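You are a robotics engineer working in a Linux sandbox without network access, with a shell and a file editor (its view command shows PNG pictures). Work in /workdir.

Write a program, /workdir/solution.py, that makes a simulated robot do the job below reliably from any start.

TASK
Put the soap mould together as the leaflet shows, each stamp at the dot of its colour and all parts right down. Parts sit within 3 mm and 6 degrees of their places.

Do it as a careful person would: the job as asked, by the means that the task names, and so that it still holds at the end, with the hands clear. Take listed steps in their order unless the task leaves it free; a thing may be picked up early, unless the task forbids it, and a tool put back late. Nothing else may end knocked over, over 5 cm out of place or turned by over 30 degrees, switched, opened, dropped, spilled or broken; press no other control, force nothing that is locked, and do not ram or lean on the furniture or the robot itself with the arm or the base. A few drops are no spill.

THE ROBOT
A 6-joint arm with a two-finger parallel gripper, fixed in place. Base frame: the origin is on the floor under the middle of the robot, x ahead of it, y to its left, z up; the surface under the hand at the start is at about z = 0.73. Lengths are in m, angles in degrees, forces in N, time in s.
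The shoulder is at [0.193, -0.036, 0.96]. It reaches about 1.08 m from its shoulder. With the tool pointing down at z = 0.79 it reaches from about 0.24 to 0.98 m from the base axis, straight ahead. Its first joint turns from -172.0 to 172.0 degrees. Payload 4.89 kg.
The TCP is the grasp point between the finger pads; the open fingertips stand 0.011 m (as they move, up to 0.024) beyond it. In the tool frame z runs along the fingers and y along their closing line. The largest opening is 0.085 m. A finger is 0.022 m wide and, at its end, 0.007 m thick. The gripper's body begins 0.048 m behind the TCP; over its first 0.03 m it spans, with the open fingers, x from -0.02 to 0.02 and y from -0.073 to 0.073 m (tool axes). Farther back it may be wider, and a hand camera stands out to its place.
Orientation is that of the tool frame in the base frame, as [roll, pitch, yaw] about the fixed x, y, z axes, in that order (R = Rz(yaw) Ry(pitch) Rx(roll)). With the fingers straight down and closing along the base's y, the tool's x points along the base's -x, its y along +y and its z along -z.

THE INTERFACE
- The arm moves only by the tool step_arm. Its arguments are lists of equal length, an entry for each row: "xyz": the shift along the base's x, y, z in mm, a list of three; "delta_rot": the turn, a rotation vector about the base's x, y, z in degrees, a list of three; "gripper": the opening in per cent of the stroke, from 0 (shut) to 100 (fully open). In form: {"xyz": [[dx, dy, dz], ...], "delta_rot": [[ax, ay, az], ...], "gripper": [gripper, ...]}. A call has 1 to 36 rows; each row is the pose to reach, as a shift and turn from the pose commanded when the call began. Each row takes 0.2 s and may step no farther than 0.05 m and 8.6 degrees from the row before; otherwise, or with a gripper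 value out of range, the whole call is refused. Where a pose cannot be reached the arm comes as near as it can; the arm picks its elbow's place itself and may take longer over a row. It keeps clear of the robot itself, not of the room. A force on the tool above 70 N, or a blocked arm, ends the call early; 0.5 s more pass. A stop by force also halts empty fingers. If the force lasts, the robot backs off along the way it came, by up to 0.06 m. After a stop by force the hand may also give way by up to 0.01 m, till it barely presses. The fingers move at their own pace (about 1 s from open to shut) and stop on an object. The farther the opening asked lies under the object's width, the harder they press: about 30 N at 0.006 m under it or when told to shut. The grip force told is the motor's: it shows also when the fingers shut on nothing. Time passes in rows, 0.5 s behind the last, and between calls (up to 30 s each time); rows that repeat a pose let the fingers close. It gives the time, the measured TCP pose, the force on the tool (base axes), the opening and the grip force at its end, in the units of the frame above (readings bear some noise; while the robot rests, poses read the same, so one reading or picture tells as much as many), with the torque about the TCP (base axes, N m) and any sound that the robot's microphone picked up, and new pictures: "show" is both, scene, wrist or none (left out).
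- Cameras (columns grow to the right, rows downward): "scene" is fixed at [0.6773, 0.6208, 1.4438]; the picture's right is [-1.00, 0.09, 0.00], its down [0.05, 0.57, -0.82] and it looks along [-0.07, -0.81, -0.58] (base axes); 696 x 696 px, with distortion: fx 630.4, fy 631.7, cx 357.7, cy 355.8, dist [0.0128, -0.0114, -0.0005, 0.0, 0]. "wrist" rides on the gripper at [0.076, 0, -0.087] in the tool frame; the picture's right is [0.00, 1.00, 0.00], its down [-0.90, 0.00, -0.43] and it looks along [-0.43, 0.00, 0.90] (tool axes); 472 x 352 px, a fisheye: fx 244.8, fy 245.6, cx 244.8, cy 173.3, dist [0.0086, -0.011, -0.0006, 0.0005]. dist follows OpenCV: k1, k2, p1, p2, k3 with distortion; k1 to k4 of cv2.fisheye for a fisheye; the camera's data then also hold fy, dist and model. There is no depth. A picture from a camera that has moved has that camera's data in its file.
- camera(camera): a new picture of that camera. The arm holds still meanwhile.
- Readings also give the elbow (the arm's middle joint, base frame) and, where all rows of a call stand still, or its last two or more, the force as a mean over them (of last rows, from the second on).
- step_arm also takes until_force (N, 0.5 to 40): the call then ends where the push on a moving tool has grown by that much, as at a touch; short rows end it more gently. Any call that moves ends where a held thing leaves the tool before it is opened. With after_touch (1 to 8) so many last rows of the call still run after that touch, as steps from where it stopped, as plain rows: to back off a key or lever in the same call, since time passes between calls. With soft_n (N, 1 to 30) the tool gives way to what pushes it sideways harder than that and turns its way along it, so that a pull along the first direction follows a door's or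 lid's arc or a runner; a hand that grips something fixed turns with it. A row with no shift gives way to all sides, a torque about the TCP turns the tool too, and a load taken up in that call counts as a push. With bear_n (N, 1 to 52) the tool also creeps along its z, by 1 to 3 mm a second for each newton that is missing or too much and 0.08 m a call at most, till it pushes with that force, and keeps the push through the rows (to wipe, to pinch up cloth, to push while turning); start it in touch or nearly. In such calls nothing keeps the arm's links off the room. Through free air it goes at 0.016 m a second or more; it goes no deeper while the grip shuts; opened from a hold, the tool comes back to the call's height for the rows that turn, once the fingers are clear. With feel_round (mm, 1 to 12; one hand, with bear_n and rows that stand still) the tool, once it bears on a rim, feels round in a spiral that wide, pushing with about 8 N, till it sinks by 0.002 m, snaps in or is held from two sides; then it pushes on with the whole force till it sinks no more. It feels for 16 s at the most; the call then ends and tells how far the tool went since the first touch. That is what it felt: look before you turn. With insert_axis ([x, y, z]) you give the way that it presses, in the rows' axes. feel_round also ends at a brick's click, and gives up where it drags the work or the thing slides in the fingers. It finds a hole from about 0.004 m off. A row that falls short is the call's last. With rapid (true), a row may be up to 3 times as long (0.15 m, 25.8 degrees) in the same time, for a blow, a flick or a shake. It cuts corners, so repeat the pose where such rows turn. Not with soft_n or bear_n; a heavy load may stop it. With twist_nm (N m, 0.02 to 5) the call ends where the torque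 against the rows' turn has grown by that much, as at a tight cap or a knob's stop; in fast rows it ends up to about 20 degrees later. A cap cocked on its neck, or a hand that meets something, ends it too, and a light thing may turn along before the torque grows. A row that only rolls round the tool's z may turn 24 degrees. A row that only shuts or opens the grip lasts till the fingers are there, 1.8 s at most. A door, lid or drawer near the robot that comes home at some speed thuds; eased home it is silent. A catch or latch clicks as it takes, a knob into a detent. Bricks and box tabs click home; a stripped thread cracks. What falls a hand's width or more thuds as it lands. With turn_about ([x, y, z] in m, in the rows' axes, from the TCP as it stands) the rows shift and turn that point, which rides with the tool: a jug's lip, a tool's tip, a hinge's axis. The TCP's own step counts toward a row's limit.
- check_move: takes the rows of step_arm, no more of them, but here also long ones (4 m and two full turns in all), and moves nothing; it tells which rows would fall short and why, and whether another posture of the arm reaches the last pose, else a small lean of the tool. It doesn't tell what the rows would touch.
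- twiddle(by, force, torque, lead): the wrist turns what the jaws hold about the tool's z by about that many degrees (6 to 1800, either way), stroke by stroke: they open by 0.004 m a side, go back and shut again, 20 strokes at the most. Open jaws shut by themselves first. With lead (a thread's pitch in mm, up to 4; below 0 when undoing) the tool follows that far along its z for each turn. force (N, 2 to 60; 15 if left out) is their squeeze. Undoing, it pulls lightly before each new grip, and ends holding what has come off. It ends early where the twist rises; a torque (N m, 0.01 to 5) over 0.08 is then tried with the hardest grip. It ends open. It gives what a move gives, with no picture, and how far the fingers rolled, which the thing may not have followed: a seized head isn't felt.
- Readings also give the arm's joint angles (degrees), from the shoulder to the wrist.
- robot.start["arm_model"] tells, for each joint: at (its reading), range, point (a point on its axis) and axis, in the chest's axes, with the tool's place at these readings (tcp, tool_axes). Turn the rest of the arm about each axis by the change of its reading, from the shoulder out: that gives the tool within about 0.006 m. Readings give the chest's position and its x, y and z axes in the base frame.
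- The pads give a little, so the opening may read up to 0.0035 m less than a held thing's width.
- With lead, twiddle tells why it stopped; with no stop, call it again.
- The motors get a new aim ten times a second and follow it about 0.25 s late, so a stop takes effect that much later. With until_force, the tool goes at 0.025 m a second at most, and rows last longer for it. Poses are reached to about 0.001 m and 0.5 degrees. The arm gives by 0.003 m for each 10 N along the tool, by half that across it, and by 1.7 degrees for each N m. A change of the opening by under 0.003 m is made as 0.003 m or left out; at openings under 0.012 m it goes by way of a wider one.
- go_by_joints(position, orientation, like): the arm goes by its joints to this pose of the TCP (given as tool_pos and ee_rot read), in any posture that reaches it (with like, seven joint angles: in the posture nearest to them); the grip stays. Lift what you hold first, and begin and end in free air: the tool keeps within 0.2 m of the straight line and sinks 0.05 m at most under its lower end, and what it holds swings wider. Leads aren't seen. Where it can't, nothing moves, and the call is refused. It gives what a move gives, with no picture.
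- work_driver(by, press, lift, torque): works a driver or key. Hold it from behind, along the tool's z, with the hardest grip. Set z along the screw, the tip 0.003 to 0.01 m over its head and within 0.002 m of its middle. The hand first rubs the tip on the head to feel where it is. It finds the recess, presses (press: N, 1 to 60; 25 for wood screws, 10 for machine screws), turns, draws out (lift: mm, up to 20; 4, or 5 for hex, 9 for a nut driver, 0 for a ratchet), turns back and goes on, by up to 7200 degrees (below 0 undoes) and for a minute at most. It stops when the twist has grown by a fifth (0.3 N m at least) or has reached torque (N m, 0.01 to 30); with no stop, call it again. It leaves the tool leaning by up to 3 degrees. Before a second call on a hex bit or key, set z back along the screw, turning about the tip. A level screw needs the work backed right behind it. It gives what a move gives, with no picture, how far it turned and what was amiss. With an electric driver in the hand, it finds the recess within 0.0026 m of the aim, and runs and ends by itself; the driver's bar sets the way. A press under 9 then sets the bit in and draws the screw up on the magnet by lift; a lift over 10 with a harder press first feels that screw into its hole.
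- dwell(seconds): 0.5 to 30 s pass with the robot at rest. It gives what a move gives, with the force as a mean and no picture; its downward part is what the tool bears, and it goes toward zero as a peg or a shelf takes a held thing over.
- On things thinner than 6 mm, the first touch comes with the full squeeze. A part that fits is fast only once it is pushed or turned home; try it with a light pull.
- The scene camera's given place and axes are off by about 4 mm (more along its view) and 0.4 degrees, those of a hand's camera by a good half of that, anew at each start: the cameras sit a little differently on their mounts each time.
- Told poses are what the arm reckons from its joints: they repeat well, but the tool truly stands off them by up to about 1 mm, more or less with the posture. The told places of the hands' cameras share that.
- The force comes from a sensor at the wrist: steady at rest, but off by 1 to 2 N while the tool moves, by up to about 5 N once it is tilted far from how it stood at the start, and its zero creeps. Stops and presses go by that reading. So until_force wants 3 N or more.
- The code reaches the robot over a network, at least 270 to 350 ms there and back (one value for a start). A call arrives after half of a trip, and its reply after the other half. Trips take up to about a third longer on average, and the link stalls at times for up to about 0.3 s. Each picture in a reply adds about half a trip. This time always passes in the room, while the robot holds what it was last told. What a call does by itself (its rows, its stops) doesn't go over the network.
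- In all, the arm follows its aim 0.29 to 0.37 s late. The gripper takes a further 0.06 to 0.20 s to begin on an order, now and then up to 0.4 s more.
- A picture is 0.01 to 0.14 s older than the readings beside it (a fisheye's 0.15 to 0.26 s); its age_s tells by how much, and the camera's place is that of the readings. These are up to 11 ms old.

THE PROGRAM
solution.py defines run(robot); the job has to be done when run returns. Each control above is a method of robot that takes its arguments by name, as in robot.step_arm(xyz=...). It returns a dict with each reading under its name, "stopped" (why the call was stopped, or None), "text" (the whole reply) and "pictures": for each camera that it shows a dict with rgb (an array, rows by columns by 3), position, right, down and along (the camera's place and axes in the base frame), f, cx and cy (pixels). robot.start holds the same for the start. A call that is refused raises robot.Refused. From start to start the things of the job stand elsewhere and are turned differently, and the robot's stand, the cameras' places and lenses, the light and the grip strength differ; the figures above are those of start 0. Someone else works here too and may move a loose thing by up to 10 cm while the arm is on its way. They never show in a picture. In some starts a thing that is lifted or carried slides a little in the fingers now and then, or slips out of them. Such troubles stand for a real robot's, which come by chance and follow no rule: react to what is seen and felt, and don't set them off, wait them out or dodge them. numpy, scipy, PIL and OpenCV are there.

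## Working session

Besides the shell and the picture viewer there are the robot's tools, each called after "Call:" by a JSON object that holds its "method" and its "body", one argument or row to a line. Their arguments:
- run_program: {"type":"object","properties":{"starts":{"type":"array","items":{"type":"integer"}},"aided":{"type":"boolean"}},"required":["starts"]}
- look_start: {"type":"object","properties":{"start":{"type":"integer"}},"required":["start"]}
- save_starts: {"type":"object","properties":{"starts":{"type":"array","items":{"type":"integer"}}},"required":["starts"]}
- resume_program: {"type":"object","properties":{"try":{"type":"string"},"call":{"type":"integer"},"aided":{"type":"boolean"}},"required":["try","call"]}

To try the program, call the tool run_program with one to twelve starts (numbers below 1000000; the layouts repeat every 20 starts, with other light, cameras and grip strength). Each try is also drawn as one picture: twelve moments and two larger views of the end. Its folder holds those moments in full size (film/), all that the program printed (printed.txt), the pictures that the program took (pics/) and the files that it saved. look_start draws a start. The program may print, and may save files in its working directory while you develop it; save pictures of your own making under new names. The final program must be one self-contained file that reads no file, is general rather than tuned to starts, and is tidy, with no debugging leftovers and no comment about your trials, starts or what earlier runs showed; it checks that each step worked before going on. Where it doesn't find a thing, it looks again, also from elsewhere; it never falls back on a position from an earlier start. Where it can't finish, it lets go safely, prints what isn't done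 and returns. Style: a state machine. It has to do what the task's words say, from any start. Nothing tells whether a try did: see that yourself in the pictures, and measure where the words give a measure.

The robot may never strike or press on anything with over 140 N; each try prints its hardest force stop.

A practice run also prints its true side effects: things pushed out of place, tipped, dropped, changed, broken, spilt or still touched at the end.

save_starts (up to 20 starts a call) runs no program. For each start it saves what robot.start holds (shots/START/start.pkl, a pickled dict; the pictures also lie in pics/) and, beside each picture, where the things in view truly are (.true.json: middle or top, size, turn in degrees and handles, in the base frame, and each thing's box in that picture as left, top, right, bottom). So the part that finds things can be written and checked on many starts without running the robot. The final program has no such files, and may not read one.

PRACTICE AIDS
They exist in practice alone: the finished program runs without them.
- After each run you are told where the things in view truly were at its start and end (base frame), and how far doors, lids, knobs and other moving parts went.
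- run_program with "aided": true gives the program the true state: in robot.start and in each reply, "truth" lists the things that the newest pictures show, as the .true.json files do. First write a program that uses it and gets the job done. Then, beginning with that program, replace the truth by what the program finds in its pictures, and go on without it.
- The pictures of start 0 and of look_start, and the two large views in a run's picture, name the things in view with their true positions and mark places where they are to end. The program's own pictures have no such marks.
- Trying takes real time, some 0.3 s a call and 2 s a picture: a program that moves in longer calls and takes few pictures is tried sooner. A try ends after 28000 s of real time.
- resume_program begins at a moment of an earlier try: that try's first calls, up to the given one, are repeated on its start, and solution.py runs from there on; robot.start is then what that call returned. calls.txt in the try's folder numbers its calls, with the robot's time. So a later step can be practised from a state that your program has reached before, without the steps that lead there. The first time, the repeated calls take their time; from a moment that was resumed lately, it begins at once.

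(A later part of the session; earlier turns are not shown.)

```bash
cd /workdir && cat src/d_arm.py src/e_kit.py; cat dev/logs.py dev/st.sh
```

```text
# ---------------------------------------------------------------- the arm

DOWN = turn("y", 180)


def tip_reach(opening):
    """How far the fingertips stand beyond the TCP; they swing forward as the jaws close."""
    return np.sqrt(57.5 ** 2 - (opening / 2 - 5.7) ** 2) - 33.0


def finger_boxes(opening, closed=None):
    """Boxes in the tool frame round the gripper, or round all that it sweeps while closing so far."""
    closed = opening if closed is None else closed
    inner, outer, tip, drawn_back = closed / 2, opening / 2, tip_reach(closed), tip_reach(opening)
    fingers = [box(width, (side * inner, side * (outer + thickness)), (drawn_back - back, tip - front))
               for width, thickness, front, back in ((22, 8, 0, 7), (22, 15, 6, 38), (36, 31, 38, 60))
               for side in (1, -1)]
    return np.array(fingers + [box(40, 2 * max(outer + 31, 62), (-95, tip - 62)), box(76, 86, (-160, -68))])


def hand_boxes(opening, closed=None, approach=0.0):
    """The gripper with its camera and its plug, drawn out backward by the length of an approach."""
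    boxes = np.vstack([finger_boxes(opening, closed),
                       [box((38, 90), 30, (-135, -79)), box((-70, -38), 38, (-170, -100))]])
    boxes[:, 0, 2] -= approach
    return boxes


def lowest(poses, boxes):
    return apply_each(poses, corners(boxes))[..., 2].min(1)


@dataclass
class Hand:
    """The gripper at an opening, with what it holds, in the tool frame."""
    opening: float
    load: Thing = None

    def least(self, measure, tools):
        """For each tool pose, the lesser of a measure of the gripper's boxes and of its load's."""
        values = measure(tools, hand_boxes(self.opening))
        return np.minimum(values, measure(tools @ self.load.pose, self.load.shape.solids)) if self.load else values


class Kinematics:
    """Closed-form model of the arm with the elbow up, its lengths taken from the robot's own data."""

    def __init__(self, start):
        model = start["arm_model"]
        points = np.array(model["point"]) * 1000
        side = np.array(model["axis"][1])
        self.base = np.array(start["chest position"]) * 1000 + points[0]
        self.upper, self.fore = (np.linalg.norm(np.cross(points[j] - points[i], side))
                                 for i, j in ((1, 3), (3, 4)))
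        self.offset = (points[5] - points[0]) @ side
        self.link = abs((points[6] - points[5]) @ np.array(model["axis"][5]))
        self.hand = (np.array(model["tcp"]) * 1000 - points[5]) @ np.array(model["axis"][6])
        limits = np.delete(np.array(model["range"]), 2, 0) + [4, -4]
        limits[0, 0], limits[2, 0], limits[4] = -106, 14, (25, 155)    # clear of its own body, never stretched out
        self.limits = np.radians(limits)

    def _plane(self, first):
        zero = np.zeros_like(first)
        return (np.stack([np.cos(first), np.sin(first), zero], -1),
                np.stack([-np.sin(first), np.cos(first), zero], -1))

    def solve(self, tools):
        """Joint angles for tool poses, and whether each pose is within reach."""
        across, axis = tools[..., :3, 0], tools[..., :3, 2]
        wrist = tools[..., :3, 3] - self.hand * axis - self.base
        radius = np.maximum(np.hypot(wrist[..., 0], wrist[..., 1]), self.offset)
        first = np.arctan2(wrist[..., 1], wrist[..., 0]) - np.arcsin(self.offset / radius)
        out, side = self._plane(first)
        link = unit(np.cross(axis, side))
        end = wrist - self.link * link
        far, high = np.sum(end * out, -1), end[..., 2]
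        bend = np.arccos(np.clip((far ** 2 + high ** 2 - self.upper ** 2 - self.fore ** 2)
                                 / (2 * self.upper * self.fore), -1, 1))
        second = np.arctan2(far, high) - np.arctan2(self.fore * np.sin(bend),
                                                    self.upper + self.fore * np.cos(bend))
        fourth = second + bend - np.arctan2(-link[..., 2], np.sum(link * out, -1))
        fifth = np.arccos(np.clip(np.sum(axis * side, -1), -1, 1))
        sixth = np.arctan2(np.sum(np.cross(across, link) * axis, -1), -np.sum(link * across, -1))
        joints = np.stack([first, second, bend, fourth, fifth, sixth], -1)
        within = np.all((joints > self.limits[:, 0]) & (joints < self.limits[:, 1]), -1)
        return joints, within & (far > 200)

    def reaches(self, tools):
        return self.solve(np.asarray(tools))[1]

    def _chain(self, joints):
        out, side = self._plane(joints[:, 0])
        _, second, bend, fourth, fifth, _ = joints.T[..., None]

        def leaning(angle):
            return np.sin(angle) * out + np.cos(angle) * UP

        elbow = self.base + self.upper * leaning(second)
        end = elbow + self.fore * leaning(second + bend)
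        link = leaning(second + bend - fourth + np.pi / 2)
        axis = np.sin(fifth) * np.cross(side, link) + np.cos(fifth) * side
        return elbow, end, end + self.offset * side, link, axis

    def tools(self, joints):
        _, _, knee, link, axis = self._chain(joints)
        across = -link * np.cos(joints[:, 5:]) - np.cross(axis, link) * np.sin(joints[:, 5:])
        tools = np.tile(np.eye(4), (len(joints), 1, 1))
        tools[:, :3] = np.stack([across, np.cross(axis, across), axis,
                                 knee + self.link * link + self.hand * axis], -1)
        return tools

    def balls(self, tools):
        """For each tool pose the centres of balls that enclose the forearm and the wrist, and their radii."""
        elbow, end, knee, link, axis = self._chain(self.solve(tools)[0])
        wrist = knee + self.link * link
        centres = np.stack([*np.linspace(elbow, end, 7), (end + knee) / 2, knee, knee - 20 * link,
                            wrist, wrist + 50 * axis, wrist + 95 * axis], 1)
        return centres, np.r_[np.full(10, 58.0), 52, 48, 44]

    def swing(self, start, end, bow=0.0):
        """Close-set poses from start to end as the joints would move, at an even slope and bowed inward."""
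        first, last = self.solve(np.array([start, end]))[0]
        count = int(max(gap_between(start, end)[0] / 15, np.degrees(abs(last - first).max()) / 3, bow / 5)) + 1
        shares = np.arange(1, count + 1) / count
        tools = self.tools(first + shares[:, None] * (last - first))
        tools[:, 2, 3] = start[2, 3] + shares * (end[2, 3] - start[2, 3])
        tools = moved(tools, self.inward(tools) * bow * np.sin(np.pi * shares)[:, None])
        tools[-1] = end
        return tools

    def inward(self, tools):
        return unit((self.base - tools[..., :3, 3]) * (1, 1, 0))


def straight(start, end, step):
    """Poses on the straight way to the end, so many mm apart; a degree counts as 5.5 mm."""
    twist = to_twist(inverse(start) @ end)
    length = max(np.linalg.norm(twist[:3]), np.degrees(np.linalg.norm(twist[3:])) * 5.5)
    count = int(length / step) + 1
    return [start @ from_twist(twist * (i + 1) / count) for i in range(count)]


class Arm:
    """Moves the tool along given poses, always reckoning from its latest readings."""

    def __init__(self, robot):
        self.robot = robot
        self.model = Kinematics(robot.start)
        self._read(robot.start)
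        self.jaws = 85.0

    def _read(self, reply):
        rotation = Rotation.from_euler("xyz", reply["ee_rot"], degrees=True).as_matrix()
        self.tool = pose(np.array(reply["tool_pos"]) * 1000, rotation)
        self.opening = reply["opening"] * 1000
        self.stopped = reply.get("stopped")

    def _step(self, rows, **options):
        turns = Rotation.from_matrix(rows[:, :3, :3] @ self.tool[:3, :3].T)
        self._read(self.robot.step_arm(xyz=(rows[:, :3, 3] - self.tool[:3, 3]).tolist(),
                                       delta_rot=turns.as_rotvec(degrees=True).tolist(),
                                       gripper=[self.jaws / 0.85] * len(rows), **options))

    def run(self, rows, **options):
        """Steps through the poses; says whether the last one was reached without a stop."""
        rows = [row for last, goal in zip([self.tool, *rows], rows) for row in straight(last, goal, 41)]
        for start in range(0, len(rows), 36):
            chunk = np.array(rows[start:start + 36])
            self._step(chunk, **options)
            distance, angle = gap_between(self.tool, chunk[-1])
            if self.stopped or distance > 5 or angle > 3:
                return False
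        return True

    def go(self, target, step=20.0, **options):
        return self.run(straight(self.tool, target, step), **options)

    def follow(self, path):
        """Goes along close-set poses in the longest rows that are allowed."""
        rows, last = [], self.tool
        for here, ahead in zip(path, [*path[1:], None]):
            if ahead is None or np.any(np.array(gap_between(last, ahead)) > (40, 7.2)):
                rows.append(here)
                last = here
        return self.run(rows)

    def set_jaws(self, opening):
        self.jaws = float(np.clip(opening, 0, 85))
        self._step(np.array([self.tool] * 2))




# ---------------------------------------------------------------- the kit

TABLE_Z = 730.0
STAND, FLIPPED, ON_X, ON_Y = np.eye(4), turn("x", 180), turn("y", 90), turn("x", 90)
ON_EITHER_X, ON_EITHER_Y = (ON_X, ON_X.T), (ON_Y, ON_Y.T)
HALF_TURNS = (STAND, turn("z", 180))


def about(height, rotation):
    """A turn about a point on the z axis."""
    return shift(z=height) @ rotation @ shift(z=-height)


@dataclass
class Kind:
    name: str
    rests: tuple = (STAND,)        # the ways it may be found lying
    twins: tuple = ()              # turns that leave it looking nearly the same
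    stands: tuple = ()             # the ways it may be set down on the table
    grips: tuple = ()              # blocks of it that the jaws may take, and across which axis
    symmetries: tuple = HALF_TURNS
    entry: float = 0.0             # how deep it goes into its seat
    berth: tuple = (0, 0, 0)       # how far it keeps aside, off its neighbours, till it is nearly there
    weight: float = 0.2


KINDS = {
    BED: Kind("mould bed"),
    STAMP_BOARD: Kind("stamp board"),
    WALL_BOARD: Kind("wall board"),
    STAMP: Kind("stamp", (STAND, ON_X, ON_Y), [about(9.25, FLIPPED)],
                (STAND, *ON_EITHER_X, FLIPPED), [(STAMP.solids[0], 1), (STAMP.solids[0], 0)],
                entry=5),
    LONG_WALL: Kind("long wall", (STAND, ON_Y), [about(22.5, turn(axis, 180)) for axis in "xyz"],
                    (STAND, *ON_EITHER_X, *ON_EITHER_Y), [(LONG_WALL.bounds, 1), (LONG_WALL.bounds, 2)],
                    symmetries=(STAND,), entry=5, berth=(0, -2, 0), weight=1.5),
    SHORT_WALL: Kind("short wall", (STAND, ON_X, ON_Y), [about(20, FLIPPED)],
                     (STAND, *ON_EITHER_Y, *ON_EITHER_X), [(SHORT_WALL.bounds, axis) for axis in range(3)],
                     entry=40),
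    DIVIDER: Kind("divider", (STAND, ON_X, ON_Y, FLIPPED), (), ON_EITHER_X,
                  [(box(4, 24, (20, 56)), 0), (DIVIDER.solids[0], 0),
                   (DIVIDER.solids[0], 1), (DIVIDER.solids[2], 1)], entry=40),
    YOKE: Kind("yoke", (STAND, ON_X, ON_Y, FLIPPED), (), (STAND, *ON_EITHER_Y, *ON_EITHER_X),
               [(YOKE.solids[0], 0), (YOKE.solids[0], 2)], entry=22, weight=1.0),
    PIN: Kind("pin", (STAND, ON_Y), (), (ON_Y,),
              [(box(16.8, 10, (53.5, 69)), 0), (box(5.6, 7, (25, 53)), 0), (box(6, 6, (0, 71)), 2)],
              symmetries=[turn("z", angle) for angle in range(0, 360, 30)], entry=53.5),
}
STAMP_COLOURS = ("purple", "green", "yellow", "pink")
KIT = [(LONG_WALL, "wood", 2), *((STAMP, colour, 1) for colour in STAMP_COLOURS),
       (SHORT_WALL, "wood", 2), (YOKE, "yellow", 2), (PIN, "red", 4), (DIVIDER, "white", 3)]
RACK_PLACES = ([(DIVIDER, shift(x, 50, 12)) for x in (-65, 0, 65)]
               + [(PIN, shift(x, 130, 12)) for x in (-81, -27, 27, 81)])


def name_of(shape, colour):
    return (colour + " " if shape is STAMP else "") + KINDS[shape].name


@dataclass(eq=False)
class Seat:
    """A part's place on the bed, and the step of the leaflet that fills it."""
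    step: int
    shape: Shape
    colour: str
    place: np.ndarray
    part: Thing = None
    doubts: int = 0

    @property
    def name(self):
        return name_of(self.shape, self.colour)

    def poses(self, bed):
        return bed.pose @ self.place @ np.array(KINDS[self.shape].symmetries)

    def nearest(self, part, bed):
        """The pose in this seat that is turned least from the part's."""
        return min(self.poses(bed), key=lambda place: gap_between(part.pose, place)[1])

    def misfit(self, part, bed):
        """How far the part is from this seat: aside (mm), too high at its worst corner (mm), turned (degrees)."""
        place = self.nearest(part, bed)
        offsets = apply(part.pose, corners(self.shape.bounds)) - apply(place, corners(self.shape.bounds))
        tilt = np.degrees(np.arccos(min(part.pose[2, 2], 1)))
        return np.array([np.linalg.norm(offsets.mean(0)[:2]), offsets[:, 2].max(),
                         tilt if self.shape is PIN else gap_between(part.pose, place)[1]])


def leaflet(dots):
    """The seats in the leaflet's order, given the colours of the dots along the bed."""
    wall_top = GROOVE_FLOOR + LONG_WALL.size[2]
    steps = [
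        [(STAMP, colour, shift(x, 0, GROOVE_FLOOR)) for x, colour in zip(POCKETS, dots)],
        [(LONG_WALL, "wood", turn("z", angle) @ shift(0, -GROOVE_Y, GROOVE_FLOOR)) for angle in (180, 0)],
        [(PIN, "red", shift(x, y, wall_top - KINDS[PIN].entry))
         for y in (GROOVE_Y, -GROOVE_Y) for x in (-HOLE_X, HOLE_X)],
        [(SHORT_WALL, "wood", shift(x, 0, BED_TOP)) for x in (-END_X, END_X)],
        [(DIVIDER, "white", shift(x, 0, BED_TOP)) for x in SLOTS],
        [(YOKE, "yellow", shift(x, 0, wall_top - KINDS[YOKE].entry)) for x in (-END_X, END_X)],
    ]
    return [Seat(number, *seat) for number, step in enumerate(steps) for seat in step]
exec(open('/workdir/dev/lib.py').read())
BYNAME={k.name:s for s,k in KINDS.items()}
def read(run):
    d=f'/workdir/{run}' if run.startswith('fake') else f'/workdir/runs/{run}'; L=[]
    for fn in sorted(glob.glob(d+'/log*.pkl'),key=lambda s:(len(s),s)):
        f=open(fn,'rb')
        while True:
            try: L.append(pickle.load(f))
            except Exception: break
    return L   # L[0]=start, L[n]=call n
def things_of(snap): return [Thing(BYNAME[n],c,P.copy()) for n,c,P,_ in snap['things']]
def camera_of(snap):
    c=Camera(); c.mount=snap['mount']; c.balance(snap['grey']); return c
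def view_of(L,n,cam=None):
    name,k,o,snap=L[n]; p=dict(o['pictures']['wrist']); p['rgb']=cv2.imdecode(p['rgb'],1)
    return View(p,snap['tool'],snap['opening'],cam or camera_of(snap))
def pics(L,a=1,b=None): return [n for n in range(a,b or len(L)) if L[n][0]=='camera']
def draw(things,v,sc=2,im=None,col=(0,255,255)):
    if im is None: im=cv2.resize(v.rgb,None,fx=sc,fy=sc,interpolation=cv2.INTER_CUBIC)
    for t in things:
        e=t.shape.edges(apply(inverse(t.pose),v.pose[:3,3])); P=apply(t.pose,e[0])
        if not len(P): continue
        P=P[v.shows(apply(t.pose,e[0]+.3*e[2]),[o for o in things if o is not t])]
        for p in v.pixels(apply(inverse(v.pose),P)):
            q=np.round((p+.5)*sc-.5).astype(int); im[q[1],q[0]]=col
    return im
def scene(L,n):
    snap=L[n][3]; T=things_of(snap)
    if snap.get('held') is not None:
        for t,r in zip(T,snap['things']):
            if r[3]: t.pose=snap['tool']@snap['held']
    return T
def show(L,ns,cols=2,sc=1.5,over=True,nxt=1,crop=None):
    ims=[]
    for n in ns:
        v=view_of(L,n); m=min(n+nxt,len(L)-2); T=things_of(L[m][3]); snap=L[m][3]
        if snap.get('held') is not None:
            for t,r in zip(T,snap['things']):
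                if r[3]: t.pose=L[n][3]['tool']@snap['held']
        im=draw(T if over else [],v,sc)
        if crop: im=im[int(crop[1]*sc):int(crop[3]*sc),int(crop[0]*sc):int(crop[2]*sc)]
        ims.append(np.ascontiguousarray(im))
    mont(ims,cols,labels=ns)
def resid(thing,v,others,sc=3,reach=1.5,im=None):
    """green: borne out; red: not"""
    if im is None: im=cv2.resize(v.rgb,None,fx=sc,fy=sc,interpolation=cv2.INTER_CUBIC)
    m=v.match(thing,reach,others); P,off,w,ln=m.points,m.offsets,m.weights,m.lengths
    for p,o,ww,l in zip(v.pixels(apply(inverse(v.pose),P)),off,w,ln):
        q=np.round((p+.5)*sc-.5).astype(int); good=min(3*ww,1)*np.exp(-(o/.9)**2)
        cv2.circle(im,tuple(map(int,q)),1,(0,255,0) if good>.5 else (255,0,0) if ww>.15 else (0,0,255),-1)
    return im
def around(im,v,thing,sc,pad=12):
    p=v.pixels(apply(inverse(v.pose)@thing.pose,thing.shape.skin)); a=np.maximum(p.min(0)-pad,0)*sc; b=(p.max(0)+pad)*sc
    return np.ascontiguousarray(im[int(a[1]):int(b[1]),int(a[0]):int(b[0])])
def tool_of(o): return pose(np.array(o['tool_pos'])*1000,Rotation.from_euler('xyz',o['ee_rot'],degrees=True).as_matrix())
def aims(L):
    """(n, aim before, rows, tool after) per step call; aim is rebuilt as the program does"""
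    aim=tool_of(L[0]); out=[]
    for n in range(1,len(L)-1):
        name,k,o,s=L[n]
        if name!='step_arm': continue
        if s.get('aim') is not None: aim=s['aim']
        rows=[pose(aim[:3,3]+d,Rotation.from_rotvec(r,degrees=True).as_matrix()@aim[:3,:3]) for d,r in zip(k['xyz'],k['delta_rot'])]; T=tool_of(o)
        out.append((n,aim,rows,T)); d,a=gap_between(T,rows[-1]); aim=T if o['stopped'] or d>8 or a>4 else rows[-1]
    return out
TN={'stamp':'soap stamp','long wall':'long mould','short wall':'short mould','divider':'divider','yoke':'yoke','pin':'pin','mould bed':'bed'}
def truth_of(L,n,thing):
    c=[t for t in L[n][2].get('truth',[]) if TN[KINDS[thing.shape].name] in t['name']]
    if not c: return None
    return min(c,key=lambda t:np.linalg.norm(np.array(t['centre'])*1000-thing.centre))
def part_at(L,n,nxt=1):
    snap=L[min(n+nxt,len(L)-2)][3]
    for t,r in zip(things_of(snap),snap['things']):
        if r[3]:
            if snap['held'] is not None and L[n][3]['held'] is not None: t.pose=L[n][3]['tool']@snap['held']
            return t
def story(L,a,b,text=False):
    for n in range(a,b):
        name,k,o,snap=L[n]
        if name=='camera':
            p=part_at(L,n); t=p and truth_of(L,n,p)
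            if t: print(n,snap['state'][:4],'pic est',p.centre.round(1),'tilt',round(np.degrees(np.arccos(p.pose[2,2])),1),'yaw',round(heading(p.pose)),'| true-est',(np.array(t['centre'])*1000-p.centre).round(1),'tilt',t['tilt'],'yaw',t['yaw'])
        elif snap['state'] not in('survey',):
            opts={x:y for x,y in k.items() if x not in('xyz','delta_rot','gripper')}
            print(n,snap['state'][:4],len(k['xyz']),np.round(k['xyz'][-1],1),opts or '','->',(np.array(o['tool_pos'])*1000-snap['tool'][:3,3]).round(1),'F',o['ft_force'],'op',round(o['opening']*1000,1),(o['stopped'] or '')[:(300 if text else 25)], *([l for l in o['text'].splitlines() if not any(l.startswith(x) for x in ('clock','tool_pos','ee_rot','ft_force','moment','opening','gripper_f','joint','elbow','chest','stopped'))] if text else []))
#!/bin/bash
# compact view of a log: states on one line per part.  st.sh RUN [width] [grep]
grep -v '^    [a-z]' runs/$1/log.txt | sed -E 's/(\.[0-9][0-9])[0-9]+/\1/g; s/-0\. /0 /g; s/-0\.\]/0]/g; s/ 0\.\]/ 0]/g; s/\. / /g; s/\b0\./\./g; s/stopped in row ([0-9]+):.*/row\1/' | awk '/^ > /{ if($2=="choose"){printf "\n"}; printf "[%s %s]", substr($2,1,4), $4; if($2=="inspect"){printf "%s %s",$11,substr($12,1,1)}; next} {sub(/^ +/,""); gsub(/ +/," "); printf " %s", $0}' | sed 's/\[ /[/g; s/ \]/]/g' | grep -E "${3:-.}" | cut -c1-${2:-900}; echo
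```

```bash
cd /workdir && cat src/a_geometry.py src/c_sight.py
```

```text
"""Puts the soap mould together as its leaflet shows.

The hand camera is calibrated on the mould bed. Every thing is found by its colour and then
placed exactly by fitting the edges of its shape. A state machine takes the parts in the
leaflet's order, turns over or fetches those that cannot be taken as they lie, lines each one up
with its seat by sight, lowers it under a force guard and checks it before going on.

Lengths are in mm. A pose is a 4 x 4 matrix.
"""
import contextlib
import copy
import functools
import itertools
from dataclasses import dataclass, replace

import cv2
import numpy as np
from scipy import ndimage
from scipy.spatial import cKDTree
from scipy.spatial.transform import Rotation

UP = np.array([0.0, 0.0, 1.0])
inverse = np.linalg.inv


# ---------------------------------------------------------------- poses

def pose(position=(0, 0, 0), rotation=np.eye(3)):
    matrix = np.eye(4)
    matrix[:3, :3] = rotation
    matrix[:3, 3] = position
    return matrix


def shift(x=0.0, y=0.0, z=0.0):
    return pose((x, y, z))


def turn(axis, degrees):
    """A turn about the x, y or z axis."""
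    return pose(rotation=Rotation.from_euler(axis, degrees, degrees=True).as_matrix())


def apply(matrix, points):
    return np.asarray(points) @ matrix[:3, :3].T + matrix[:3, 3]


def from_twist(twist):
    """The pose of a shift and a rotation vector."""
    return pose(twist[:3], cv2.Rodrigues(np.array(twist[3:], float))[0])


def to_twist(matrix):
    return np.r_[matrix[:3, 3], Rotation.from_matrix(matrix[:3, :3]).as_rotvec()]


def gap_between(first, second):
    """The distance and the angle in degrees from one pose to another."""
    cosine = (np.sum(first[:3, :3] * second[:3, :3]) - 1) / 2
    return (np.linalg.norm(first[:3, 3] - second[:3, 3]),
            np.degrees(np.arccos(np.clip(cosine, -1, 1))))


def heading(matrix):
    return np.degrees(np.arctan2(matrix[1, 0], matrix[0, 0]))


def unit(vectors):
    return vectors / (np.linalg.norm(vectors, axis=-1, keepdims=True) + 1e-12)


def moved(matrix, offset):
    """The pose, or poses, shifted along the base axes."""
    shifted = matrix.copy()
    shifted[..., :3, 3] += offset
    return shifted


def box(x, y, z):
    """Low and high corner of a box; a single number stands for a width about zero."""
    return np.array([(-s / 2, s / 2) if np.isscalar(s) else sorted(s) for s in (x, y, z)], float).T


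def corners(bounds):
    """The corners of a box or of several."""
    ends = np.array(list(itertools.product((0, 1), repeat=3)))
    return bounds[..., ends, [0, 1, 2]].reshape(-1, 3)


def transposed(matrices):
    return matrices.swapaxes(-1, -2)


def apply_each(poses, points):
    return points @ transposed(poses[:, :3, :3]) + poses[:, None, :3, 3]




# ---------------------------------------------------------------- seeing

@dataclass(eq=False)
class Thing:
    shape: Shape
    colour: str
    pose: np.ndarray

    @property
    def centre(self):
        return apply(self.pose, self.shape.centre)

    @property
    def heart(self):
        """The middle of its coloured surface."""
        return apply(self.pose, self.shape.skin.mean(0))

    @property
    def name(self):
        return name_of(self.shape, self.colour)

    def at(self, place):
        return Thing(self.shape, self.colour, place)

    def is_a(self, shape, colour):
        return self.shape is shape and self.colour == colour


# Tints against the grey table top, as log(red / green) and log(green / blue): each colour runs
# from its pale look under glare to its deep look in shade, with a spread to either side.
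TINTS = {
    "table": ((-0.015, 0.0), (0.0, -0.005), 0.018),
    "white": ((0.025, 0.055), (0.03, 0.12), 0.02),
    "board": ((-0.04, 0.115), (-0.11, 0.27), 0.022),
    "bed": ((0.2, 0.14), (0.42, 0.41), 0.024),
    "wood": ((0.18, 0.23), (0.35, 0.58), 0.024),
    "yellow": ((0.06, 0.45), (0.42, 2.2), 0.1),
    "green": ((-0.3, 0.25), (-0.8, 0.65), 0.06),
    "purple": ((0.13, -0.22), (0.38, -0.62), 0.05),
    "pink": ((0.13, -0.08), (0.52, -0.09), 0.03),
    "red": ((0.55, 0.04), (1.3, 0.22), 0.07),
}


def tint(rgb, grey):
    return -np.diff(np.log((rgb + 4.0) / (grey + 4.0)))


class Camera:
    """What is learnt about the hand camera: its place on its mount and its colour cast."""

    def __init__(self):
        self.mount = np.eye(4)
        self.balance(np.full(3, 128.0), doubt=0.05)

    def balance(self, grey, doubt=0.0):
        """Tabulates the chance of each colour for every pixel value, given the table's grey."""
        rgb = grid(box(*[(0, 256)] * 3), 4).astype(np.float32)
        tints, noise = tint(rgb, grey), np.hypot(1.3 / (rgb.min(1) + 4), doubt)
        odds = {}
        for colour, (pale, deep, spread) in TINTS.items():
            run = np.subtract(deep, pale)
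            nearest = pale + np.clip((tints - pale) @ run / (run @ run), 0, 1)[:, None] * run
            width = np.hypot(spread, noise)
            odds[colour] = np.exp(-0.5 * np.sum((tints - nearest) ** 2, 1) / width ** 2) * 0.03 / width
        glaring = rgb[:, 1] > min(1.55 * grey[1], 235)
        odds["white"] += odds["table"] * glaring
        odds["table"] *= ~glaring
        total = sum(odds.values()) + np.where(rgb.max(1) < 0.25 * grey[1], 1, 0.003)
        self.grey = grey
        self.tables = {colour: np.float16(odd / total).reshape(64, 64, 64) for colour, odd in odds.items()}

    def chance(self, colour, rgb):
        return self.tables[colour][tuple(np.moveaxis(rgb.astype(np.uint8) >> 2, -1, 0))].astype(np.float32)


def blend(picture, pixels, method=cv2.INTER_LINEAR):
    """The picture's values at a two-dimensional array of pixels."""
    return cv2.remap(picture, pixels.astype(np.float32), None, method, borderMode=cv2.BORDER_REPLICATE)


@dataclass
class Match:
    """Edge samples of a thing as one picture bears them out."""
    rows: np.ndarray        # which of the shape's edge samples they are
    points: np.ndarray
    pull: np.ndarray        # how their pixels move across the edge with them
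    offsets: np.ndarray     # how many pixels off the picture has them
    weights: np.ndarray     # how clearly it shows them
    lengths: np.ndarray     # how much of an edge each one stands for


class View:
    """One picture of the hand camera."""

    def __init__(self, picture, tool, opening, camera):
        axes = Rotation.from_matrix(np.array([picture[k] for k in ("right", "down", "along")]).T)
        self.told = pose(np.array(picture["position"]) * 1000, axes.as_matrix())
        self.camera, self.rgb = camera, picture["rgb"]
        self.focus = np.array([picture["f"], picture["fy"]])
        self.middle = np.array([picture["cx"], picture["cy"]])
        self.bend = np.r_[picture["dist"][3::-1], 1]
        usable = np.zeros(self.rgb.shape[:2], np.uint8)
        cv2.circle(usable, (self.rgb.shape[1] // 2, self.rgb.shape[0] // 2), int(1.06 * picture["f"]), 1, -1)
        for part in finger_boxes(opening):
            pixels = self.pixels(apply(inverse(self.pose) @ tool, corners(part)))
            cv2.fillConvexPoly(usable, cv2.convexHull(pixels.round().astype(np.int32)), 0)
        self.usable = cv2.erode(usable, np.ones((7, 7)), borderValue=0) > 0

    @property
    def pose(self):
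        return self.told @ self.camera.mount

    def pixels(self, local):
        radius = np.hypot(local[..., 0], local[..., 1]) + 1e-9
        angle = np.arctan2(radius, local[..., 2])
        scale = angle * np.polyval(self.bend, angle ** 2) / radius
        return local[..., :2] * scale[..., None] * self.focus + self.middle

    def locate(self, points):
        """The pixel rows and columns of points, and whether the picture covers them."""
        return self.locate_local(apply(inverse(self.pose), points))

    def locate_local(self, local):
        pixels = self.pixels(local).round().astype(int)
        rows, columns = (np.clip(pixels[..., 1 - a], 0, self.usable.shape[a] - 1) for a in (0, 1))
        return rows, columns, self.usable[rows, columns] & (local[..., 2] > 0)

    def colours(self, points):
        """The pixel values at those of the points that the picture covers."""
        rows, columns, seen = self.locate(points)
        return self.rgb[rows[seen], columns[seen]]

    def shows(self, points, things):
        """Which points are in the picture and not behind one of the things."""
        seen = self.locate(points)[2]
        for thing in things:
            back = inverse(thing.pose)
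            local, eye = apply(back, points), apply(back, self.pose[:3, 3])
            near = np.flatnonzero(seen & screened(local, eye, thing.shape.bounds[None]))
            seen[near] = ~screened(local[near], eye, thing.shape.boxes)
        return seen

    def paint(self, mask, thing):
        """Fills the thing's silhouette in a mask."""
        to_camera = inverse(self.pose) @ thing.pose
        for solid in thing.shape.solids:
            cuts = np.linspace(*solid[:, 0], int((solid[1, 0] - solid[0, 0]) / 40) + 2)
            for span in zip(cuts, cuts[1:]):
                local = apply(to_camera, corners(np.c_[span, solid[:, 1:]]))
                if local[:, 2].min() > 0:
                    cv2.fillConvexPoly(mask, cv2.convexHull(np.int32(self.pixels(local).round())), 1)

    def leave_out(self, thing):
        mask = np.zeros(self.usable.shape, np.uint8)
        self.paint(mask, thing)
        self.usable &= cv2.dilate(mask, np.ones((9, 9))) == 0

    def colour_share(self, thing, others):
        """How much of the thing's visible surface has its colour, and how many samples tell so."""
        points = apply(thing.pose, thing.shape.skin)
        seen = self.shows(points, [thing, *others])
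        facing = abs(np.sum(unit(self.pose[:3, 3] - points) @ thing.pose[:3, :3] * thing.shape.normals, 1))[seen]
        matching = self.camera.chance(thing.colour, self.colours(points[seen])) > 0.2
        return facing @ matching / max(facing.sum(), 1), facing.sum()

    def match(self, thing, reach, others):
        """Looks for the thing's edges within reach pixels of where they should be.

        Far searches go by the colour's border, near ones by contrast.
        """
        to_camera = inverse(self.pose) @ thing.pose
        edges = thing.shape.edges(inverse(to_camera)[:3, 3])
        keep = self.shows(apply(thing.pose, edges[0] + 0.3 * edges[2]), others) & (edges[3] | (reach < 4))
        points, along, outward, outline, numbers = (column[keep] for column in edges)
        if not len(points):
            return Match(np.flatnonzero(keep), *np.zeros((2, 0, 3)), *np.zeros((3, 0)))
        local = apply(to_camera, points)
        pixels = self.pixels(local)
        slopes = np.stack([self.pixels(local + axis / 100) - pixels for axis in to_camera[:3, :3].T], -1) * 100
        tangent = np.einsum("nij,nj->ni", slopes, along)
        lengths = np.minimum(np.linalg.norm(tangent, axis=1) * thing.shape.spacing / 3, 2)
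        tangent = unit(tangent)
        normal = tangent[:, ::-1] * (1, -1)
        normal *= np.where(np.einsum("ni,nij,nj->n", normal, slopes, outward) < 0, -1, 1)[:, None]

        steps = np.arange(-reach - 2.5, reach + 2.6, 0.5)
        across = pixels[:, None] + steps[:, None] * normal[:, None]
        profile = np.mean([blend(self.rgb, across + k * tangent[:, None], cv2.INTER_CUBIC)
                           for k in (-1, 0, 1)], 0)
        mine = self.camera.chance(thing.colour, profile)
        free = blend(self.usable.view(np.uint8), across, cv2.INTER_NEAREST)
        if reach >= 4:
            strength = np.maximum(-ndimage.gaussian_filter1d(mine, 2.5, 1, order=1, mode="nearest"), 0) * 7
            fitting = free
        else:
            contrast = np.linalg.norm(ndimage.gaussian_filter1d(profile, 1.2, 1, order=1, mode="nearest"), axis=2)
            strength = (contrast - 1.5) / 6
            inner, outer = np.roll(mine, 3, 1), np.roll(mine, -3, 1)
            fitting = free * (0.25 + np.where(outline[:, None], inner * (1 - 0.7 * outer), 1))
        before, here, after = strength[:, 4:-6], strength[:, 5:-5], strength[:, 6:-4]
        peaks = (here >= before) & (here > after) & (here > 0)
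        merit = peaks * np.sqrt(abs(here)) * (fitting * np.exp(-0.5 * (steps / reach) ** 2))[:, 5:-5]
        best = np.arange(len(merit)), merit.argmax(1)
        curve = np.minimum(before[best] - 2 * here[best] + after[best], -1e-6)
        offsets = steps[5:-5][best[1]] + np.clip((before[best] - after[best]) / curve / 4, -0.5, 0.5)
        weights = np.clip(here[best], 0, 1) * (merit[best] > 0)

        apart = ~crowded(pixels, normal, outline, numbers)
        pull = np.einsum("ni,nij->nj", normal, slopes) @ thing.pose[:3, :3].T
        return Match(*(column[apart] for column in (
            np.flatnonzero(keep), apply(thing.pose, points), pull, offsets, weights, lengths)))


def crowded(pixels, normals, outline, numbers):
    """Which edge samples lie too near another edge to be told from it; of two outlines the outer counts."""
    pairs = cKDTree(pixels).query_pairs(3.8, output_type="ndarray")
    one, other = np.vstack([pairs, pairs[:, ::-1]]).T
    covered = (outline[other] & (np.sum(normals[one] * normals[other], 1) > 0.7)
               & (np.sum(normals[one] * (pixels[other] - pixels[one]), 1) > 0.05))
    lost = (numbers[one] != numbers[other]) & (covered | ~outline[one])
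    return np.isin(np.arange(len(pixels)), one[lost])


FREE = (20, 20, 20, 15, 15, 15)
LEVEL = (20, 20, 0.001, 0.001, 0.001, 15)
FAR_TO_NEAR = (12, 8, 6, 4, 3, 2, 1.5)
NEAR = (5, 3, 2, 1.5)


def leverage(frame, match):
    """How the pixels of edge points move with a shift and turn about the frame's axes."""
    pull = match.pull @ frame[:3, :3]
    return np.c_[pull, np.cross(apply(inverse(frame), match.points), pull)]


def align(group, views, others=(), reaches=FAR_TO_NEAR, slack=FREE, frame=None, calibrate=False):
    """Moves a group of things as one till their edges meet those in the views.

    The slack tells how far (mm, degrees) they may be off along and about the frame's axes.
    With calibrate, the camera's place on its mount is corrected as well.
    """
    frame = pose(group[0].centre, group[0].pose[:3, :3]) if frame is None else frame
    stiffness = np.r_[slack[:3], np.radians(slack[3:]), [3] * 3, [0.01] * 3][:12 if calibrate else 6] ** -2.0
    gone = np.zeros(len(stiffness))
    for reach in reaches:
        rows = []
        for view, thing in itertools.product(views, group):
            match = view.match(thing, reach, [t for t in (*group, *others) if t is not thing])
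            mount = [-leverage(view.pose, match)] if calibrate else []
            rows.append(np.column_stack([leverage(frame, match), *mount, match.offsets,
                                         match.weights * match.lengths]))
        rows = np.vstack(rows)
        slopes, offsets, step = rows[:, :-2], rows[:, -2], np.zeros(len(gone))
        for tolerance in (1.0, 0.5, 0.3, 0.25, 0.25):
            weights = rows[:, -1] / (1 + ((offsets - slopes @ step) / (tolerance * reach)) ** 2)
            weights *= min(1, 3 / reach) ** 2
            step = np.linalg.solve((slopes.T * weights) @ slopes + np.diag(stiffness),
                                   (slopes.T * weights) @ offsets - stiffness * gone)
        gone += step
        motion = frame @ from_twist(step[:6]) @ inverse(frame)
        frame = motion @ frame
        for thing in group:
            thing.pose = motion @ thing.pose
        if calibrate:
            views[0].camera.mount = views[0].camera.mount @ from_twist(step[6:])


def edge_share(thing, views, others):
    """The share of the thing's edges that the views bear out, and how many samples tell so."""
    matches = [view.match(thing, 1.5, others) for view in views]
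    borne_out = sum(np.minimum(3 * m.weights, 1) * np.exp(-(m.offsets / 0.9) ** 2) @ m.lengths for m in matches)
    length = sum(m.lengths.sum() for m in matches)
    return borne_out / max(length, 1), length


def colour_share(thing, views, others):
    """The share of the thing's surface that has its colour in the views, and how many samples tell so."""
    shares, counts = np.reshape([view.colour_share(thing, others) for view in views], (-1, 2)).T
    return shares @ counts / max(counts.sum(), 10), counts.sum()


def best_fit(thing, places, views, others, slack, frame=None):
    """Fits the thing closely from each of the places; gives the best share of edges borne out, and that pose."""
    fits = [thing.at(place) for place in places]
    for fit in fits:
        align([fit], views, others, (2, 2, 1.5), slack, frame)
    return max(((edge_share(fit, views, others)[0], fit.pose) for fit in fits), key=lambda fit: fit[0])


def traced(thing, view, others):
    """The thing's shape with only those edges that the view shows clearly, each just where it is seen.

    Fitted to a later view from the same place, it tells how the thing has moved, free of the shape's errors.
    """
    back = inverse(thing.pose)
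    match = view.match(thing, 2, others)
    seen = match.points + match.pull * (match.offsets / np.sum(match.pull ** 2, 1))[:, None]
    clear = match.weights > 0.3
    edges = [column[match.rows[clear]] for column in thing.shape.edges(apply(back, view.pose[:3, 3]))]
    shape = copy.copy(thing.shape)
    shape.edges = lambda eye: (apply(back, seen[clear]), *edges[1:])
    return shape
```

```bash
cd /workdir && cat src/f_find.py; cat dev/hook.py
```

```text
# ---------------------------------------------------------------- finding things

def disc(radius):
    return cv2.getStructuringElement(cv2.MORPH_ELLIPSE, (2 * radius + 1, 2 * radius + 1))


def colour_map(view, colours):
    smooth = cv2.GaussianBlur(view.rgb, (0, 0), 0.7)
    return sum(view.camera.chance(colour, smooth) for colour in colours)


def vote(views, maps, points):
    """The mean of the views' maps at the points; a single view counts half."""
    total, count = np.zeros(points.shape[:-1], np.float32), 0
    for view, values in zip(views, maps):
        rows, columns, seen = view.locate(points)
        total += values[rows, columns] * seen
        count = count + seen
    return total / np.maximum(count, min(2, len(views)))


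class Plan:
    """A grid of level points round a frame's origin."""

    def __init__(self, frame, length, depth, cell):
        self.frame, self.cell = frame, cell
        self.low, self.size = np.array([-length / 2, -depth / 2]), (length // cell, depth // cell)
        self.local = grid(box(length, depth, 0), cell).reshape(*self.size, 3)
        self.points = apply(frame, self.local)

    def read(self, values, points):
        cells = ((apply(inverse(self.frame), points)[..., :2] - self.low) // self.cell).astype(int)
        return values[tuple(np.clip(cells[..., a], 0, self.size[a] - 1) for a in (0, 1))]


class Table(Plan):
    """How far each place lies inside the table top, and how far from the tall things behind the bed."""

    def __init__(self, frame, views):
        super().__init__(frame, 1800, 1200, 6)
        share = vote(views, [colour_map(view, ("table", "board")) for view in views], self.points)
        under_bed = np.all(abs(self.local[..., :2]) < BED.size[:2] / 2 + 12, -1)
        labels, _ = ndimage.label(ndimage.binary_opening(share > 0.45, disc(2)) | under_bed)
        bare = np.uint8(labels == labels[under_bed][0])
        top = cv2.fillConvexPoly(np.zeros_like(bare), cv2.convexHull(cv2.findNonZero(bare)), 1) > 0
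        low = ndimage.binary_fill_holes(cv2.morphologyEx(bare, cv2.MORPH_CLOSE, disc(14)))
        tall = np.logical_or.accumulate(~low & (self.local[..., 1] > 110), 1)
        self.inside = ndimage.distance_transform_edt(top & ~tall) * self.cell
        self.room = ndimage.distance_transform_edt(~tall) * self.cell

    def mask(self, view):
        """The pixels of a view that have the table top behind them."""
        rows, columns, seen = view.locate(self.points[self.inside > 0])
        mask = np.zeros(view.usable.shape, np.uint8)
        mask[rows[seen], columns[seen]] = 1
        return cv2.morphologyEx(mask, cv2.MORPH_CLOSE, disc(12))


def flat_places(shape, colours, views, plan, count=1):
    """The likeliest level places of a big flat thing, but for a half turn, each with its score."""
    seen = vote(views, [colour_map(view, colours) for view in views], plan.points + UP * shape.solids[0, 1, 2])
    span = int(np.linalg.norm(shape.size) / 2 / plan.cell) + 6
    offsets = (np.indices((2 * span + 1,) * 2).transpose(1, 2, 0) - span) * plan.cell
    yaws, scores, places = range(0, 180, 3), [], []
    for yaw in yaws:
        beyond = np.max(abs(offsets @ turn("z", yaw)[:2, :2]) - shape.size[:2] / 2, -1)
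        inner, outer = beyond < 0, (beyond > 0) & (beyond < 25)
        scores.append(cv2.filter2D(seen, -1, np.float32(inner / inner.sum() - outer / outer.sum())))
    scores = np.array(scores)
    for _ in range(count):
        yaw, row, column = np.unravel_index(scores.argmax(), scores.shape)
        places.append((scores.max(), plan.frame @ shift(*plan.local[row, column]) @ turn("z", yaws[yaw])))
        scores[:, np.linalg.norm(plan.local - plan.local[row, column], axis=-1) < shape.size[:2].min()] = -1
    return places


def find_boards(views, table, known):
    """The two boards, told apart by their racks."""
    fits = []
    for _, place in flat_places(WALL_BOARD, ("board",), views, table, 2):
        tries = [Thing(shape, "board", place @ half) for shape in (STAMP_BOARD, WALL_BOARD) for half in HALF_TURNS]
        near = views_of(tries[0], views)
        for board in tries * bool(near):
            align([board], near, known, slack=LEVEL)
        fits.append([(credit(board, near, known), board) for board in tries])
    pairs = [pair for pair in itertools.product(*fits) if pair[0][1].shape is not pair[1][1].shape]
    return [board for worth, board in max(pairs, key=lambda pair: pair[0][0] + pair[1][0]) if worth > 0.05]


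def read_dots(bed, views):
    """How well the bed's dots match the stamps' colours, and in which order they do so best."""
    spots = apply(bed.pose, [grid(box(6, 6, 0), 2) + (x, DOT_Y, BED_TOP) for x in POCKETS])
    hues = unit(np.array([np.mean(TINTS[colour][:2], 0) for colour in STAMP_COLOURS]))
    likeness, count = np.zeros((4, 4)), np.full((4, 1), 1e-9)
    for view in views:
        rows, columns, seen = view.locate(spots)
        tints = tint(view.rgb[rows, columns].mean(1), view.camera.grey)
        weights = seen.all(1)[:, None] * np.linalg.norm(tints, axis=1, keepdims=True)
        likeness, count = likeness + weights * (unit(tints) @ hues.T), count + weights
    return max((np.mean((likeness / count)[range(4), order]), [STAMP_COLOURS[i] for i in order])
               for order in itertools.permutations(range(4)))


def views_of(thing, views, count=5):
    """The nearest views that show a good part of the thing."""
    points = apply(thing.pose, thing.shape.skin[::7])
    showing = [view for view in views if view.locate(points)[2].mean() > 0.35]
    return sorted(showing, key=lambda view: np.linalg.norm(view.pose[:3, 3] - thing.centre))[:count]


def credit(thing, views, others):
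    """How well the views bear out the thing, from 0 to 1: its edges and its colour both count."""
    return edge_share(thing, views, others)[0] * colour_share(thing, views, others)[0] ** 2


def support_gap(thing, others):
    """How far the thing floats above all that could carry it; negative where it sinks in."""
    gaps = [box_gaps((inverse(other.pose) @ thing.pose)[None], thing.shape.solids, other.shape.boxes)[0]
            for other in others]
    return min([lowest(thing.pose[None], thing.shape.solids)[0] - TABLE_Z, *gaps])


def pin_pose(head, way):
    """The pose of a pin whose shaft points that way from its head."""
    across = unit(np.cross(way, UP) + (1e-6, 0, 0))
    return pose(head, np.c_[across, np.cross(across, way), -way]) @ shift(*-PIN_HEAD)


def shaft_poses(pin, views, others, count=3):
    """The pin as it is, and turned about its head to where the views show something like its shaft."""
    head = apply(pin.pose, PIN_HEAD)
    rises = np.linspace(-1, 1, 6000)
    around = np.arange(len(rises)) * np.pi * (3 - np.sqrt(5))
    ways = np.c_[np.sqrt(1 - rises ** 2)[:, None] * np.c_[np.cos(around), np.sin(around)], rises]
    ways = ways[(rises < 0.5) & (head[2] + PIN_HEAD[2] * rises > TABLE_Z - 2)]
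    points = head + ways[:, None] * np.arange(15, 58, 3.5)[:, None]
    total, number = 0, 0
    for view in views:
        side = unit(np.cross(ways[:, None], points - view.pose[:3, 3]))
        picture = cv2.GaussianBlur(np.float32(view.rgb), (0, 0), 0.6)
        left, *inside, right = (blend(picture, view.pixels(apply(inverse(view.pose), points + side * offset)))
                                for offset in (-4.6, -1.5, 0, 1.5, 4.6))
        ridge = np.minimum(*(np.linalg.norm(np.array(inside) - flank, axis=-1) for flank in (left, right))).mean(0)
        seen = view.shows(points.reshape(-1, 3), others).reshape(ridge.shape)
        total, number = total + np.sum(seen * ridge / (ridge + 12), 1), number + seen.sum(1)
    scores = total / np.maximum(number, 0.6 * len(views) * points.shape[1])
    poses = [pin_pose(head, -pin.pose[:3, 2])]
    for _ in range(count):
        way = ways[scores.argmax()]
        scores[ways @ way > 0.97] = 0
        poses.append(pin_pose(head, way))
    return poses


def best_twin(thing, views, others):
    """Of the poses that look nearly alike the one that fits best; in doubt the more upright one."""
    poses = [thing.pose @ twin for twin in (STAND, *KINDS[thing.shape].twins)]
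    twins = [thing.at(place) for place in (shaft_poses(thing, views, others) if thing.shape is PIN else poses)]
    for twin in twins:
        align([twin], views, others, NEAR)
    return max(twins, key=lambda twin: credit(twin, views, others) + 0.05 * twin.pose[2, 2]
               + 0.06 * np.clip(support_gap(twin, others) + 1.5, -4, 0))


def righted(thing, upward, views, others):
    """The thing turned till that direction points up, and fitted so."""
    frame = shift(*thing.heart)
    righting = pose(rotation=Rotation.align_vectors(UP, upward)[0].as_matrix())
    level = thing.at(frame @ righting @ inverse(frame) @ thing.pose)
    align([level], views, others, (3, 3, 2, 1.5), (2, 2, 2, 0.03, 0.03, 2), frame)
    return level


def levelled(thing, views, others):
    """The thing as it would rest on a level face, if the views bear that out about as well as its own pose."""
    rests = PIN_RESTS if thing.shape is PIN else np.vstack([np.eye(3), -np.eye(3)])
    upward = max(rests @ thing.pose[:3, :3].T, key=lambda way: way[2])
    if upward[2] < np.cos(np.radians(20)):
        return thing
    level = righted(thing, upward, views, others)
    return level if credit(level, views, others) > 0.9 * credit(thing, views, others) else thing


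def is_known(thing, others):
    return any(other.shape is thing.shape and np.linalg.norm(other.heart - thing.heart) < 9 for other in others)


def confirmed(thing, views, others, slack, least=0.28):
    """The thing with its pose refined if the views show it about where it is expected, else None."""
    thing, views = thing.at(thing.pose), views_of(thing, views)
    if not views or is_known(thing, others):
        return None
    align([thing], views, others, NEAR, slack)
    return thing if credit(thing, views, others) > least else None


class Search:
    """Finds things of known shape where several views agree on their colour."""
    FINE, HEIGHT = 2.5, 102

    def __init__(self, views, table, random):
        self.views, self.random, self.wanted = views, random, table.inside > 0
        heights = np.arange(table.cell / 2, self.HEIGHT, table.cell)
        self.voxels = np.float32(table.points[self.wanted][:, None] + heights[:, None] * UP)
        self.ground = [colour_map(view, ("table", "board", "bed")) for view in views]
        self.on_table = [table.mask(view) for view in views]
        self.pixels = []
        for view in views:
            rows, columns, seen = view.locate(self.voxels)
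            self.pixels.append(np.int32(np.where(seen, rows * view.rgb.shape[1] + columns, -1)))
        self.count = np.maximum(sum(np.uint8(pixels >= 0) for pixels in self.pixels), 2)

    def _maps(self, colour, known):
        """For each view: positive where the colour is not yet accounted for, negative on the ground."""
        maps = []
        for view, ground, on_table in zip(self.views, self.ground, self.on_table):
            taken = 1 - on_table if colour in ("wood", "white", "red") else np.zeros_like(on_table)
            for thing in known:
                if thing.colour == colour:
                    view.paint(taken, thing)
            maps.append(np.where(cv2.dilate(taken, disc(2)), 0, colour_map(view, (colour,)) - ground))
        return maps

    def _clusters(self, maps):
        """Groups of voxels that most views see in the colour, the weightiest first."""
        votes = sum(np.append(cv2.dilate(values, disc(1)), 0)[pixels]
                    for values, pixels in zip(maps, self.pixels)) / self.count
        hull = np.zeros((*self.wanted.shape, votes.shape[1]), bool)
        hull[self.wanted] = votes > 0.45
        labels = ndimage.label(hull, np.ones((3, 3, 3)))[0][self.wanted]
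        weights = np.bincount(labels.ravel(), np.maximum(votes, 0).ravel() ** 3)[1:]
        return [self.voxels[labels == label + 1] for label in np.argsort(-weights)[:6] if weights[label] > 3]

    def _climb(self, shape, rest, seeds, low, volume):
        """Random search for the pose that puts the shape's skin in the voted volume and its halo outside."""
        middle = shape.skin.mean(0)
        samples = np.float32(np.vstack([self.random.choice(shape.skin, 80), self.random.choice(shape.halo, 60)])
                             - middle)
        radii = np.sqrt(np.sum(shape.size ** 2) - shape.size ** 2) / 2
        centres = self.random.choice(seeds, 2500) + self.random.normal(0, 2, (2500, 3))
        turns = Rotation.from_euler("z", self.random.uniform(0, 7, (2500, 1))).as_matrix() @ rest[:3, :3]
        for spread in (6, 5, 4, 3, 2.5, 2, 1.5, 1, 0.7, 0):
            below = (turns[:, 2] @ (corners(shape.solids) - middle).T).min(1)
            centres[:, 2] = np.maximum(centres[:, 2], TABLE_Z - below)
            cells = (samples @ np.float32(transposed(turns)) + np.float32(centres - low)[:, None]) / self.FINE
            values = volume.take(np.ravel_multi_index(np.int32(cells).T, volume.shape, mode="clip"))
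            scores = values[:80].mean(0) - 0.4 * np.maximum(values[80:], 0).mean(0)
            best = np.repeat(np.argsort(-scores)[:30], 10)
            nudge = self.random.normal(0, spread, (300, 6)) * (np.arange(300) % 10 > 0)[:, None]
            centres = centres[best] + nudge[:, :3] * 0.7
            turns = turns[best] @ Rotation.from_rotvec(nudge[:, 3:] / radii).as_matrix()
        return scores.max(), pose(centres[0], turns[0]) @ shift(*-middle)

    def find(self, shape, colour, known):
        """One more thing of this shape and colour besides the known ones, or None."""
        maps = self._maps(colour, known)
        best, best_credit = None, 0.22
        for seeds in self._clusters(maps):
            bounds = np.array([seeds.min(0) - 15, seeds.max(0) + 15], float)
            counts = np.ceil((bounds[1] - bounds[0]) / self.FINE).astype(int)
            bounds[1] = bounds[0] + counts * self.FINE
            if np.linalg.norm(bounds[1] - bounds[0]) < np.ptp(shape.skin, axis=0).max():
                continue
            points = np.float32(grid(bounds, self.FINE)).reshape(*counts, 3)
            near = [i for i, view in enumerate(self.views) if view.locate(seeds)[2].any()]
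            volume = vote([self.views[i] for i in near], [maps[i] for i in near], points)
            guesses = [self._climb(shape, rest, seeds, bounds[0], volume) for rest in KINDS[shape].rests]
            for score, place in guesses:
                thing = Thing(shape, colour, place)
                views = views_of(thing, self.views)
                if score < max(0.1, 0.75 * max(s for s, _ in guesses)) or len(views) < 2:
                    continue
                align([thing], views, known)
                thing = best_twin(thing, views, known)
                worth = credit(thing, views, known)
                fresh = vote(self.views, maps, apply(thing.pose, shape.skin)).mean()
                if DEBUG: print('   ', KINDS[shape].name, colour, len(seeds), round(score, 2), 'credit', round(worth, 2), 'fresh', round(fresh, 2), thing.centre, thing.pose[2, :3], len(views))
                if worth > best_credit and fresh > 0.25 and support_gap(thing, known) < 12:
                    best, best_credit = thing, worth
            if best_credit > 0.45:
                break
        return best


DEBUG = False


import resource, pickle, time, traceback
DEBUG = True
np.set_printoptions(suppress=True, precision=2, linewidth=170)
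_print = print; _said = set()
_log = open('log.txt', 'w')
def print(*a):
    t = ' '.join(map(str, a)); _log.write(t + '\n'); _log.flush()
    if not t.startswith(' ') and (len(_said) < 6 or t.startswith(('end', 'The', 'Not'))) and t not in _said: _said.add(t); _print(t[:110])
class Spy:
    def __init__(s, robot):
        s.r = robot; s.start = robot.start; s.Refused = robot.Refused; s.f = open('log0.pkl', 'wb'); s.chunk = 0; s.n = 0; s.tabled = False; s.pics = 0; s.clock = 0
        pickle.dump(robot.start, s.f)
    def __getattr__(s, name):
        def call(**k):
            o = getattr(s.r, name)(**k); s.n += 1; c = dict(o); s.clock = o.get('clock', s.clock); j = s.job
            if o.get('pictures'):
                s.pics += 1
                c['pictures'] = {n: dict(p, rgb=cv2.imencode('.png', p['rgb'])[1]) for n, p in o['pictures'].items()}
            if j.table and not s.tabled: s.tabled = True; pickle.dump(j.table.__dict__, open('table.pkl', 'wb'))
            snap = dict(things=[(KINDS[t.shape].name, t.colour, t.pose.copy(), t is j.part) for t in j.mould + j.boards + j.loose], held=j.held and j.held.pose.copy(),
                        mount=j.camera.mount, grey=j.camera.grey, state=s.state, tool=j.arm.tool, opening=j.arm.opening, move=j.move and (j.move.grasp, j.move.width, j.move.target, j.move.seat and j.seats.index(j.move.seat)))
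            if s.f.tell() > 30e6: s.f.close(); s.chunk += 1; s.f = open(f'log{s.chunk}.pkl', 'wb')
            pickle.dump((name, k, c, snap), s.f); s.f.flush()
            return o
        return call
def run(robot):
    spy = Spy(robot); job = spy.job = Job(spy)
    def wrap(name):
        f = getattr(job, name)
        def g():
            spy.state = name
            if name == STOP or spy.clock > CAP: raise SystemExit
            print(' >', name, 'call', spy.n, 'pic', spy.pics, 't', round(spy.clock), 'cpu', round(time.process_time()), job.part.name if job.part else '')
            return f()
        g.__name__ = name; setattr(job, name, g)
    for name in STATES.split(): wrap(name)
    try: job.run()
    except SystemExit: pass
    except Exception: print(traceback.format_exc()[-150:]); _log.write(traceback.format_exc())
    print('end calls', spy.n, 'pics', spy.pics, 't', round(spy.clock), 'cpu', round(time.process_time()), 'loose', len(job.loose), 'setbacks', job.setbacks, 'MB', resource.getrusage(0).ru_maxrss // 1024)
    pickle.dump(('end', {}, {}, dict(things=[(KINDS[t.shape].name, t.colour, t.pose.copy(), False) for t in job.mould + job.boards + job.loose])), spy.f); spy.f.close()
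CAP = 2700
STATES = 'find_bed calibrate survey choose inspect pick lift carry set_down line_up insert verify final_check refind_bed recover give_up'
```

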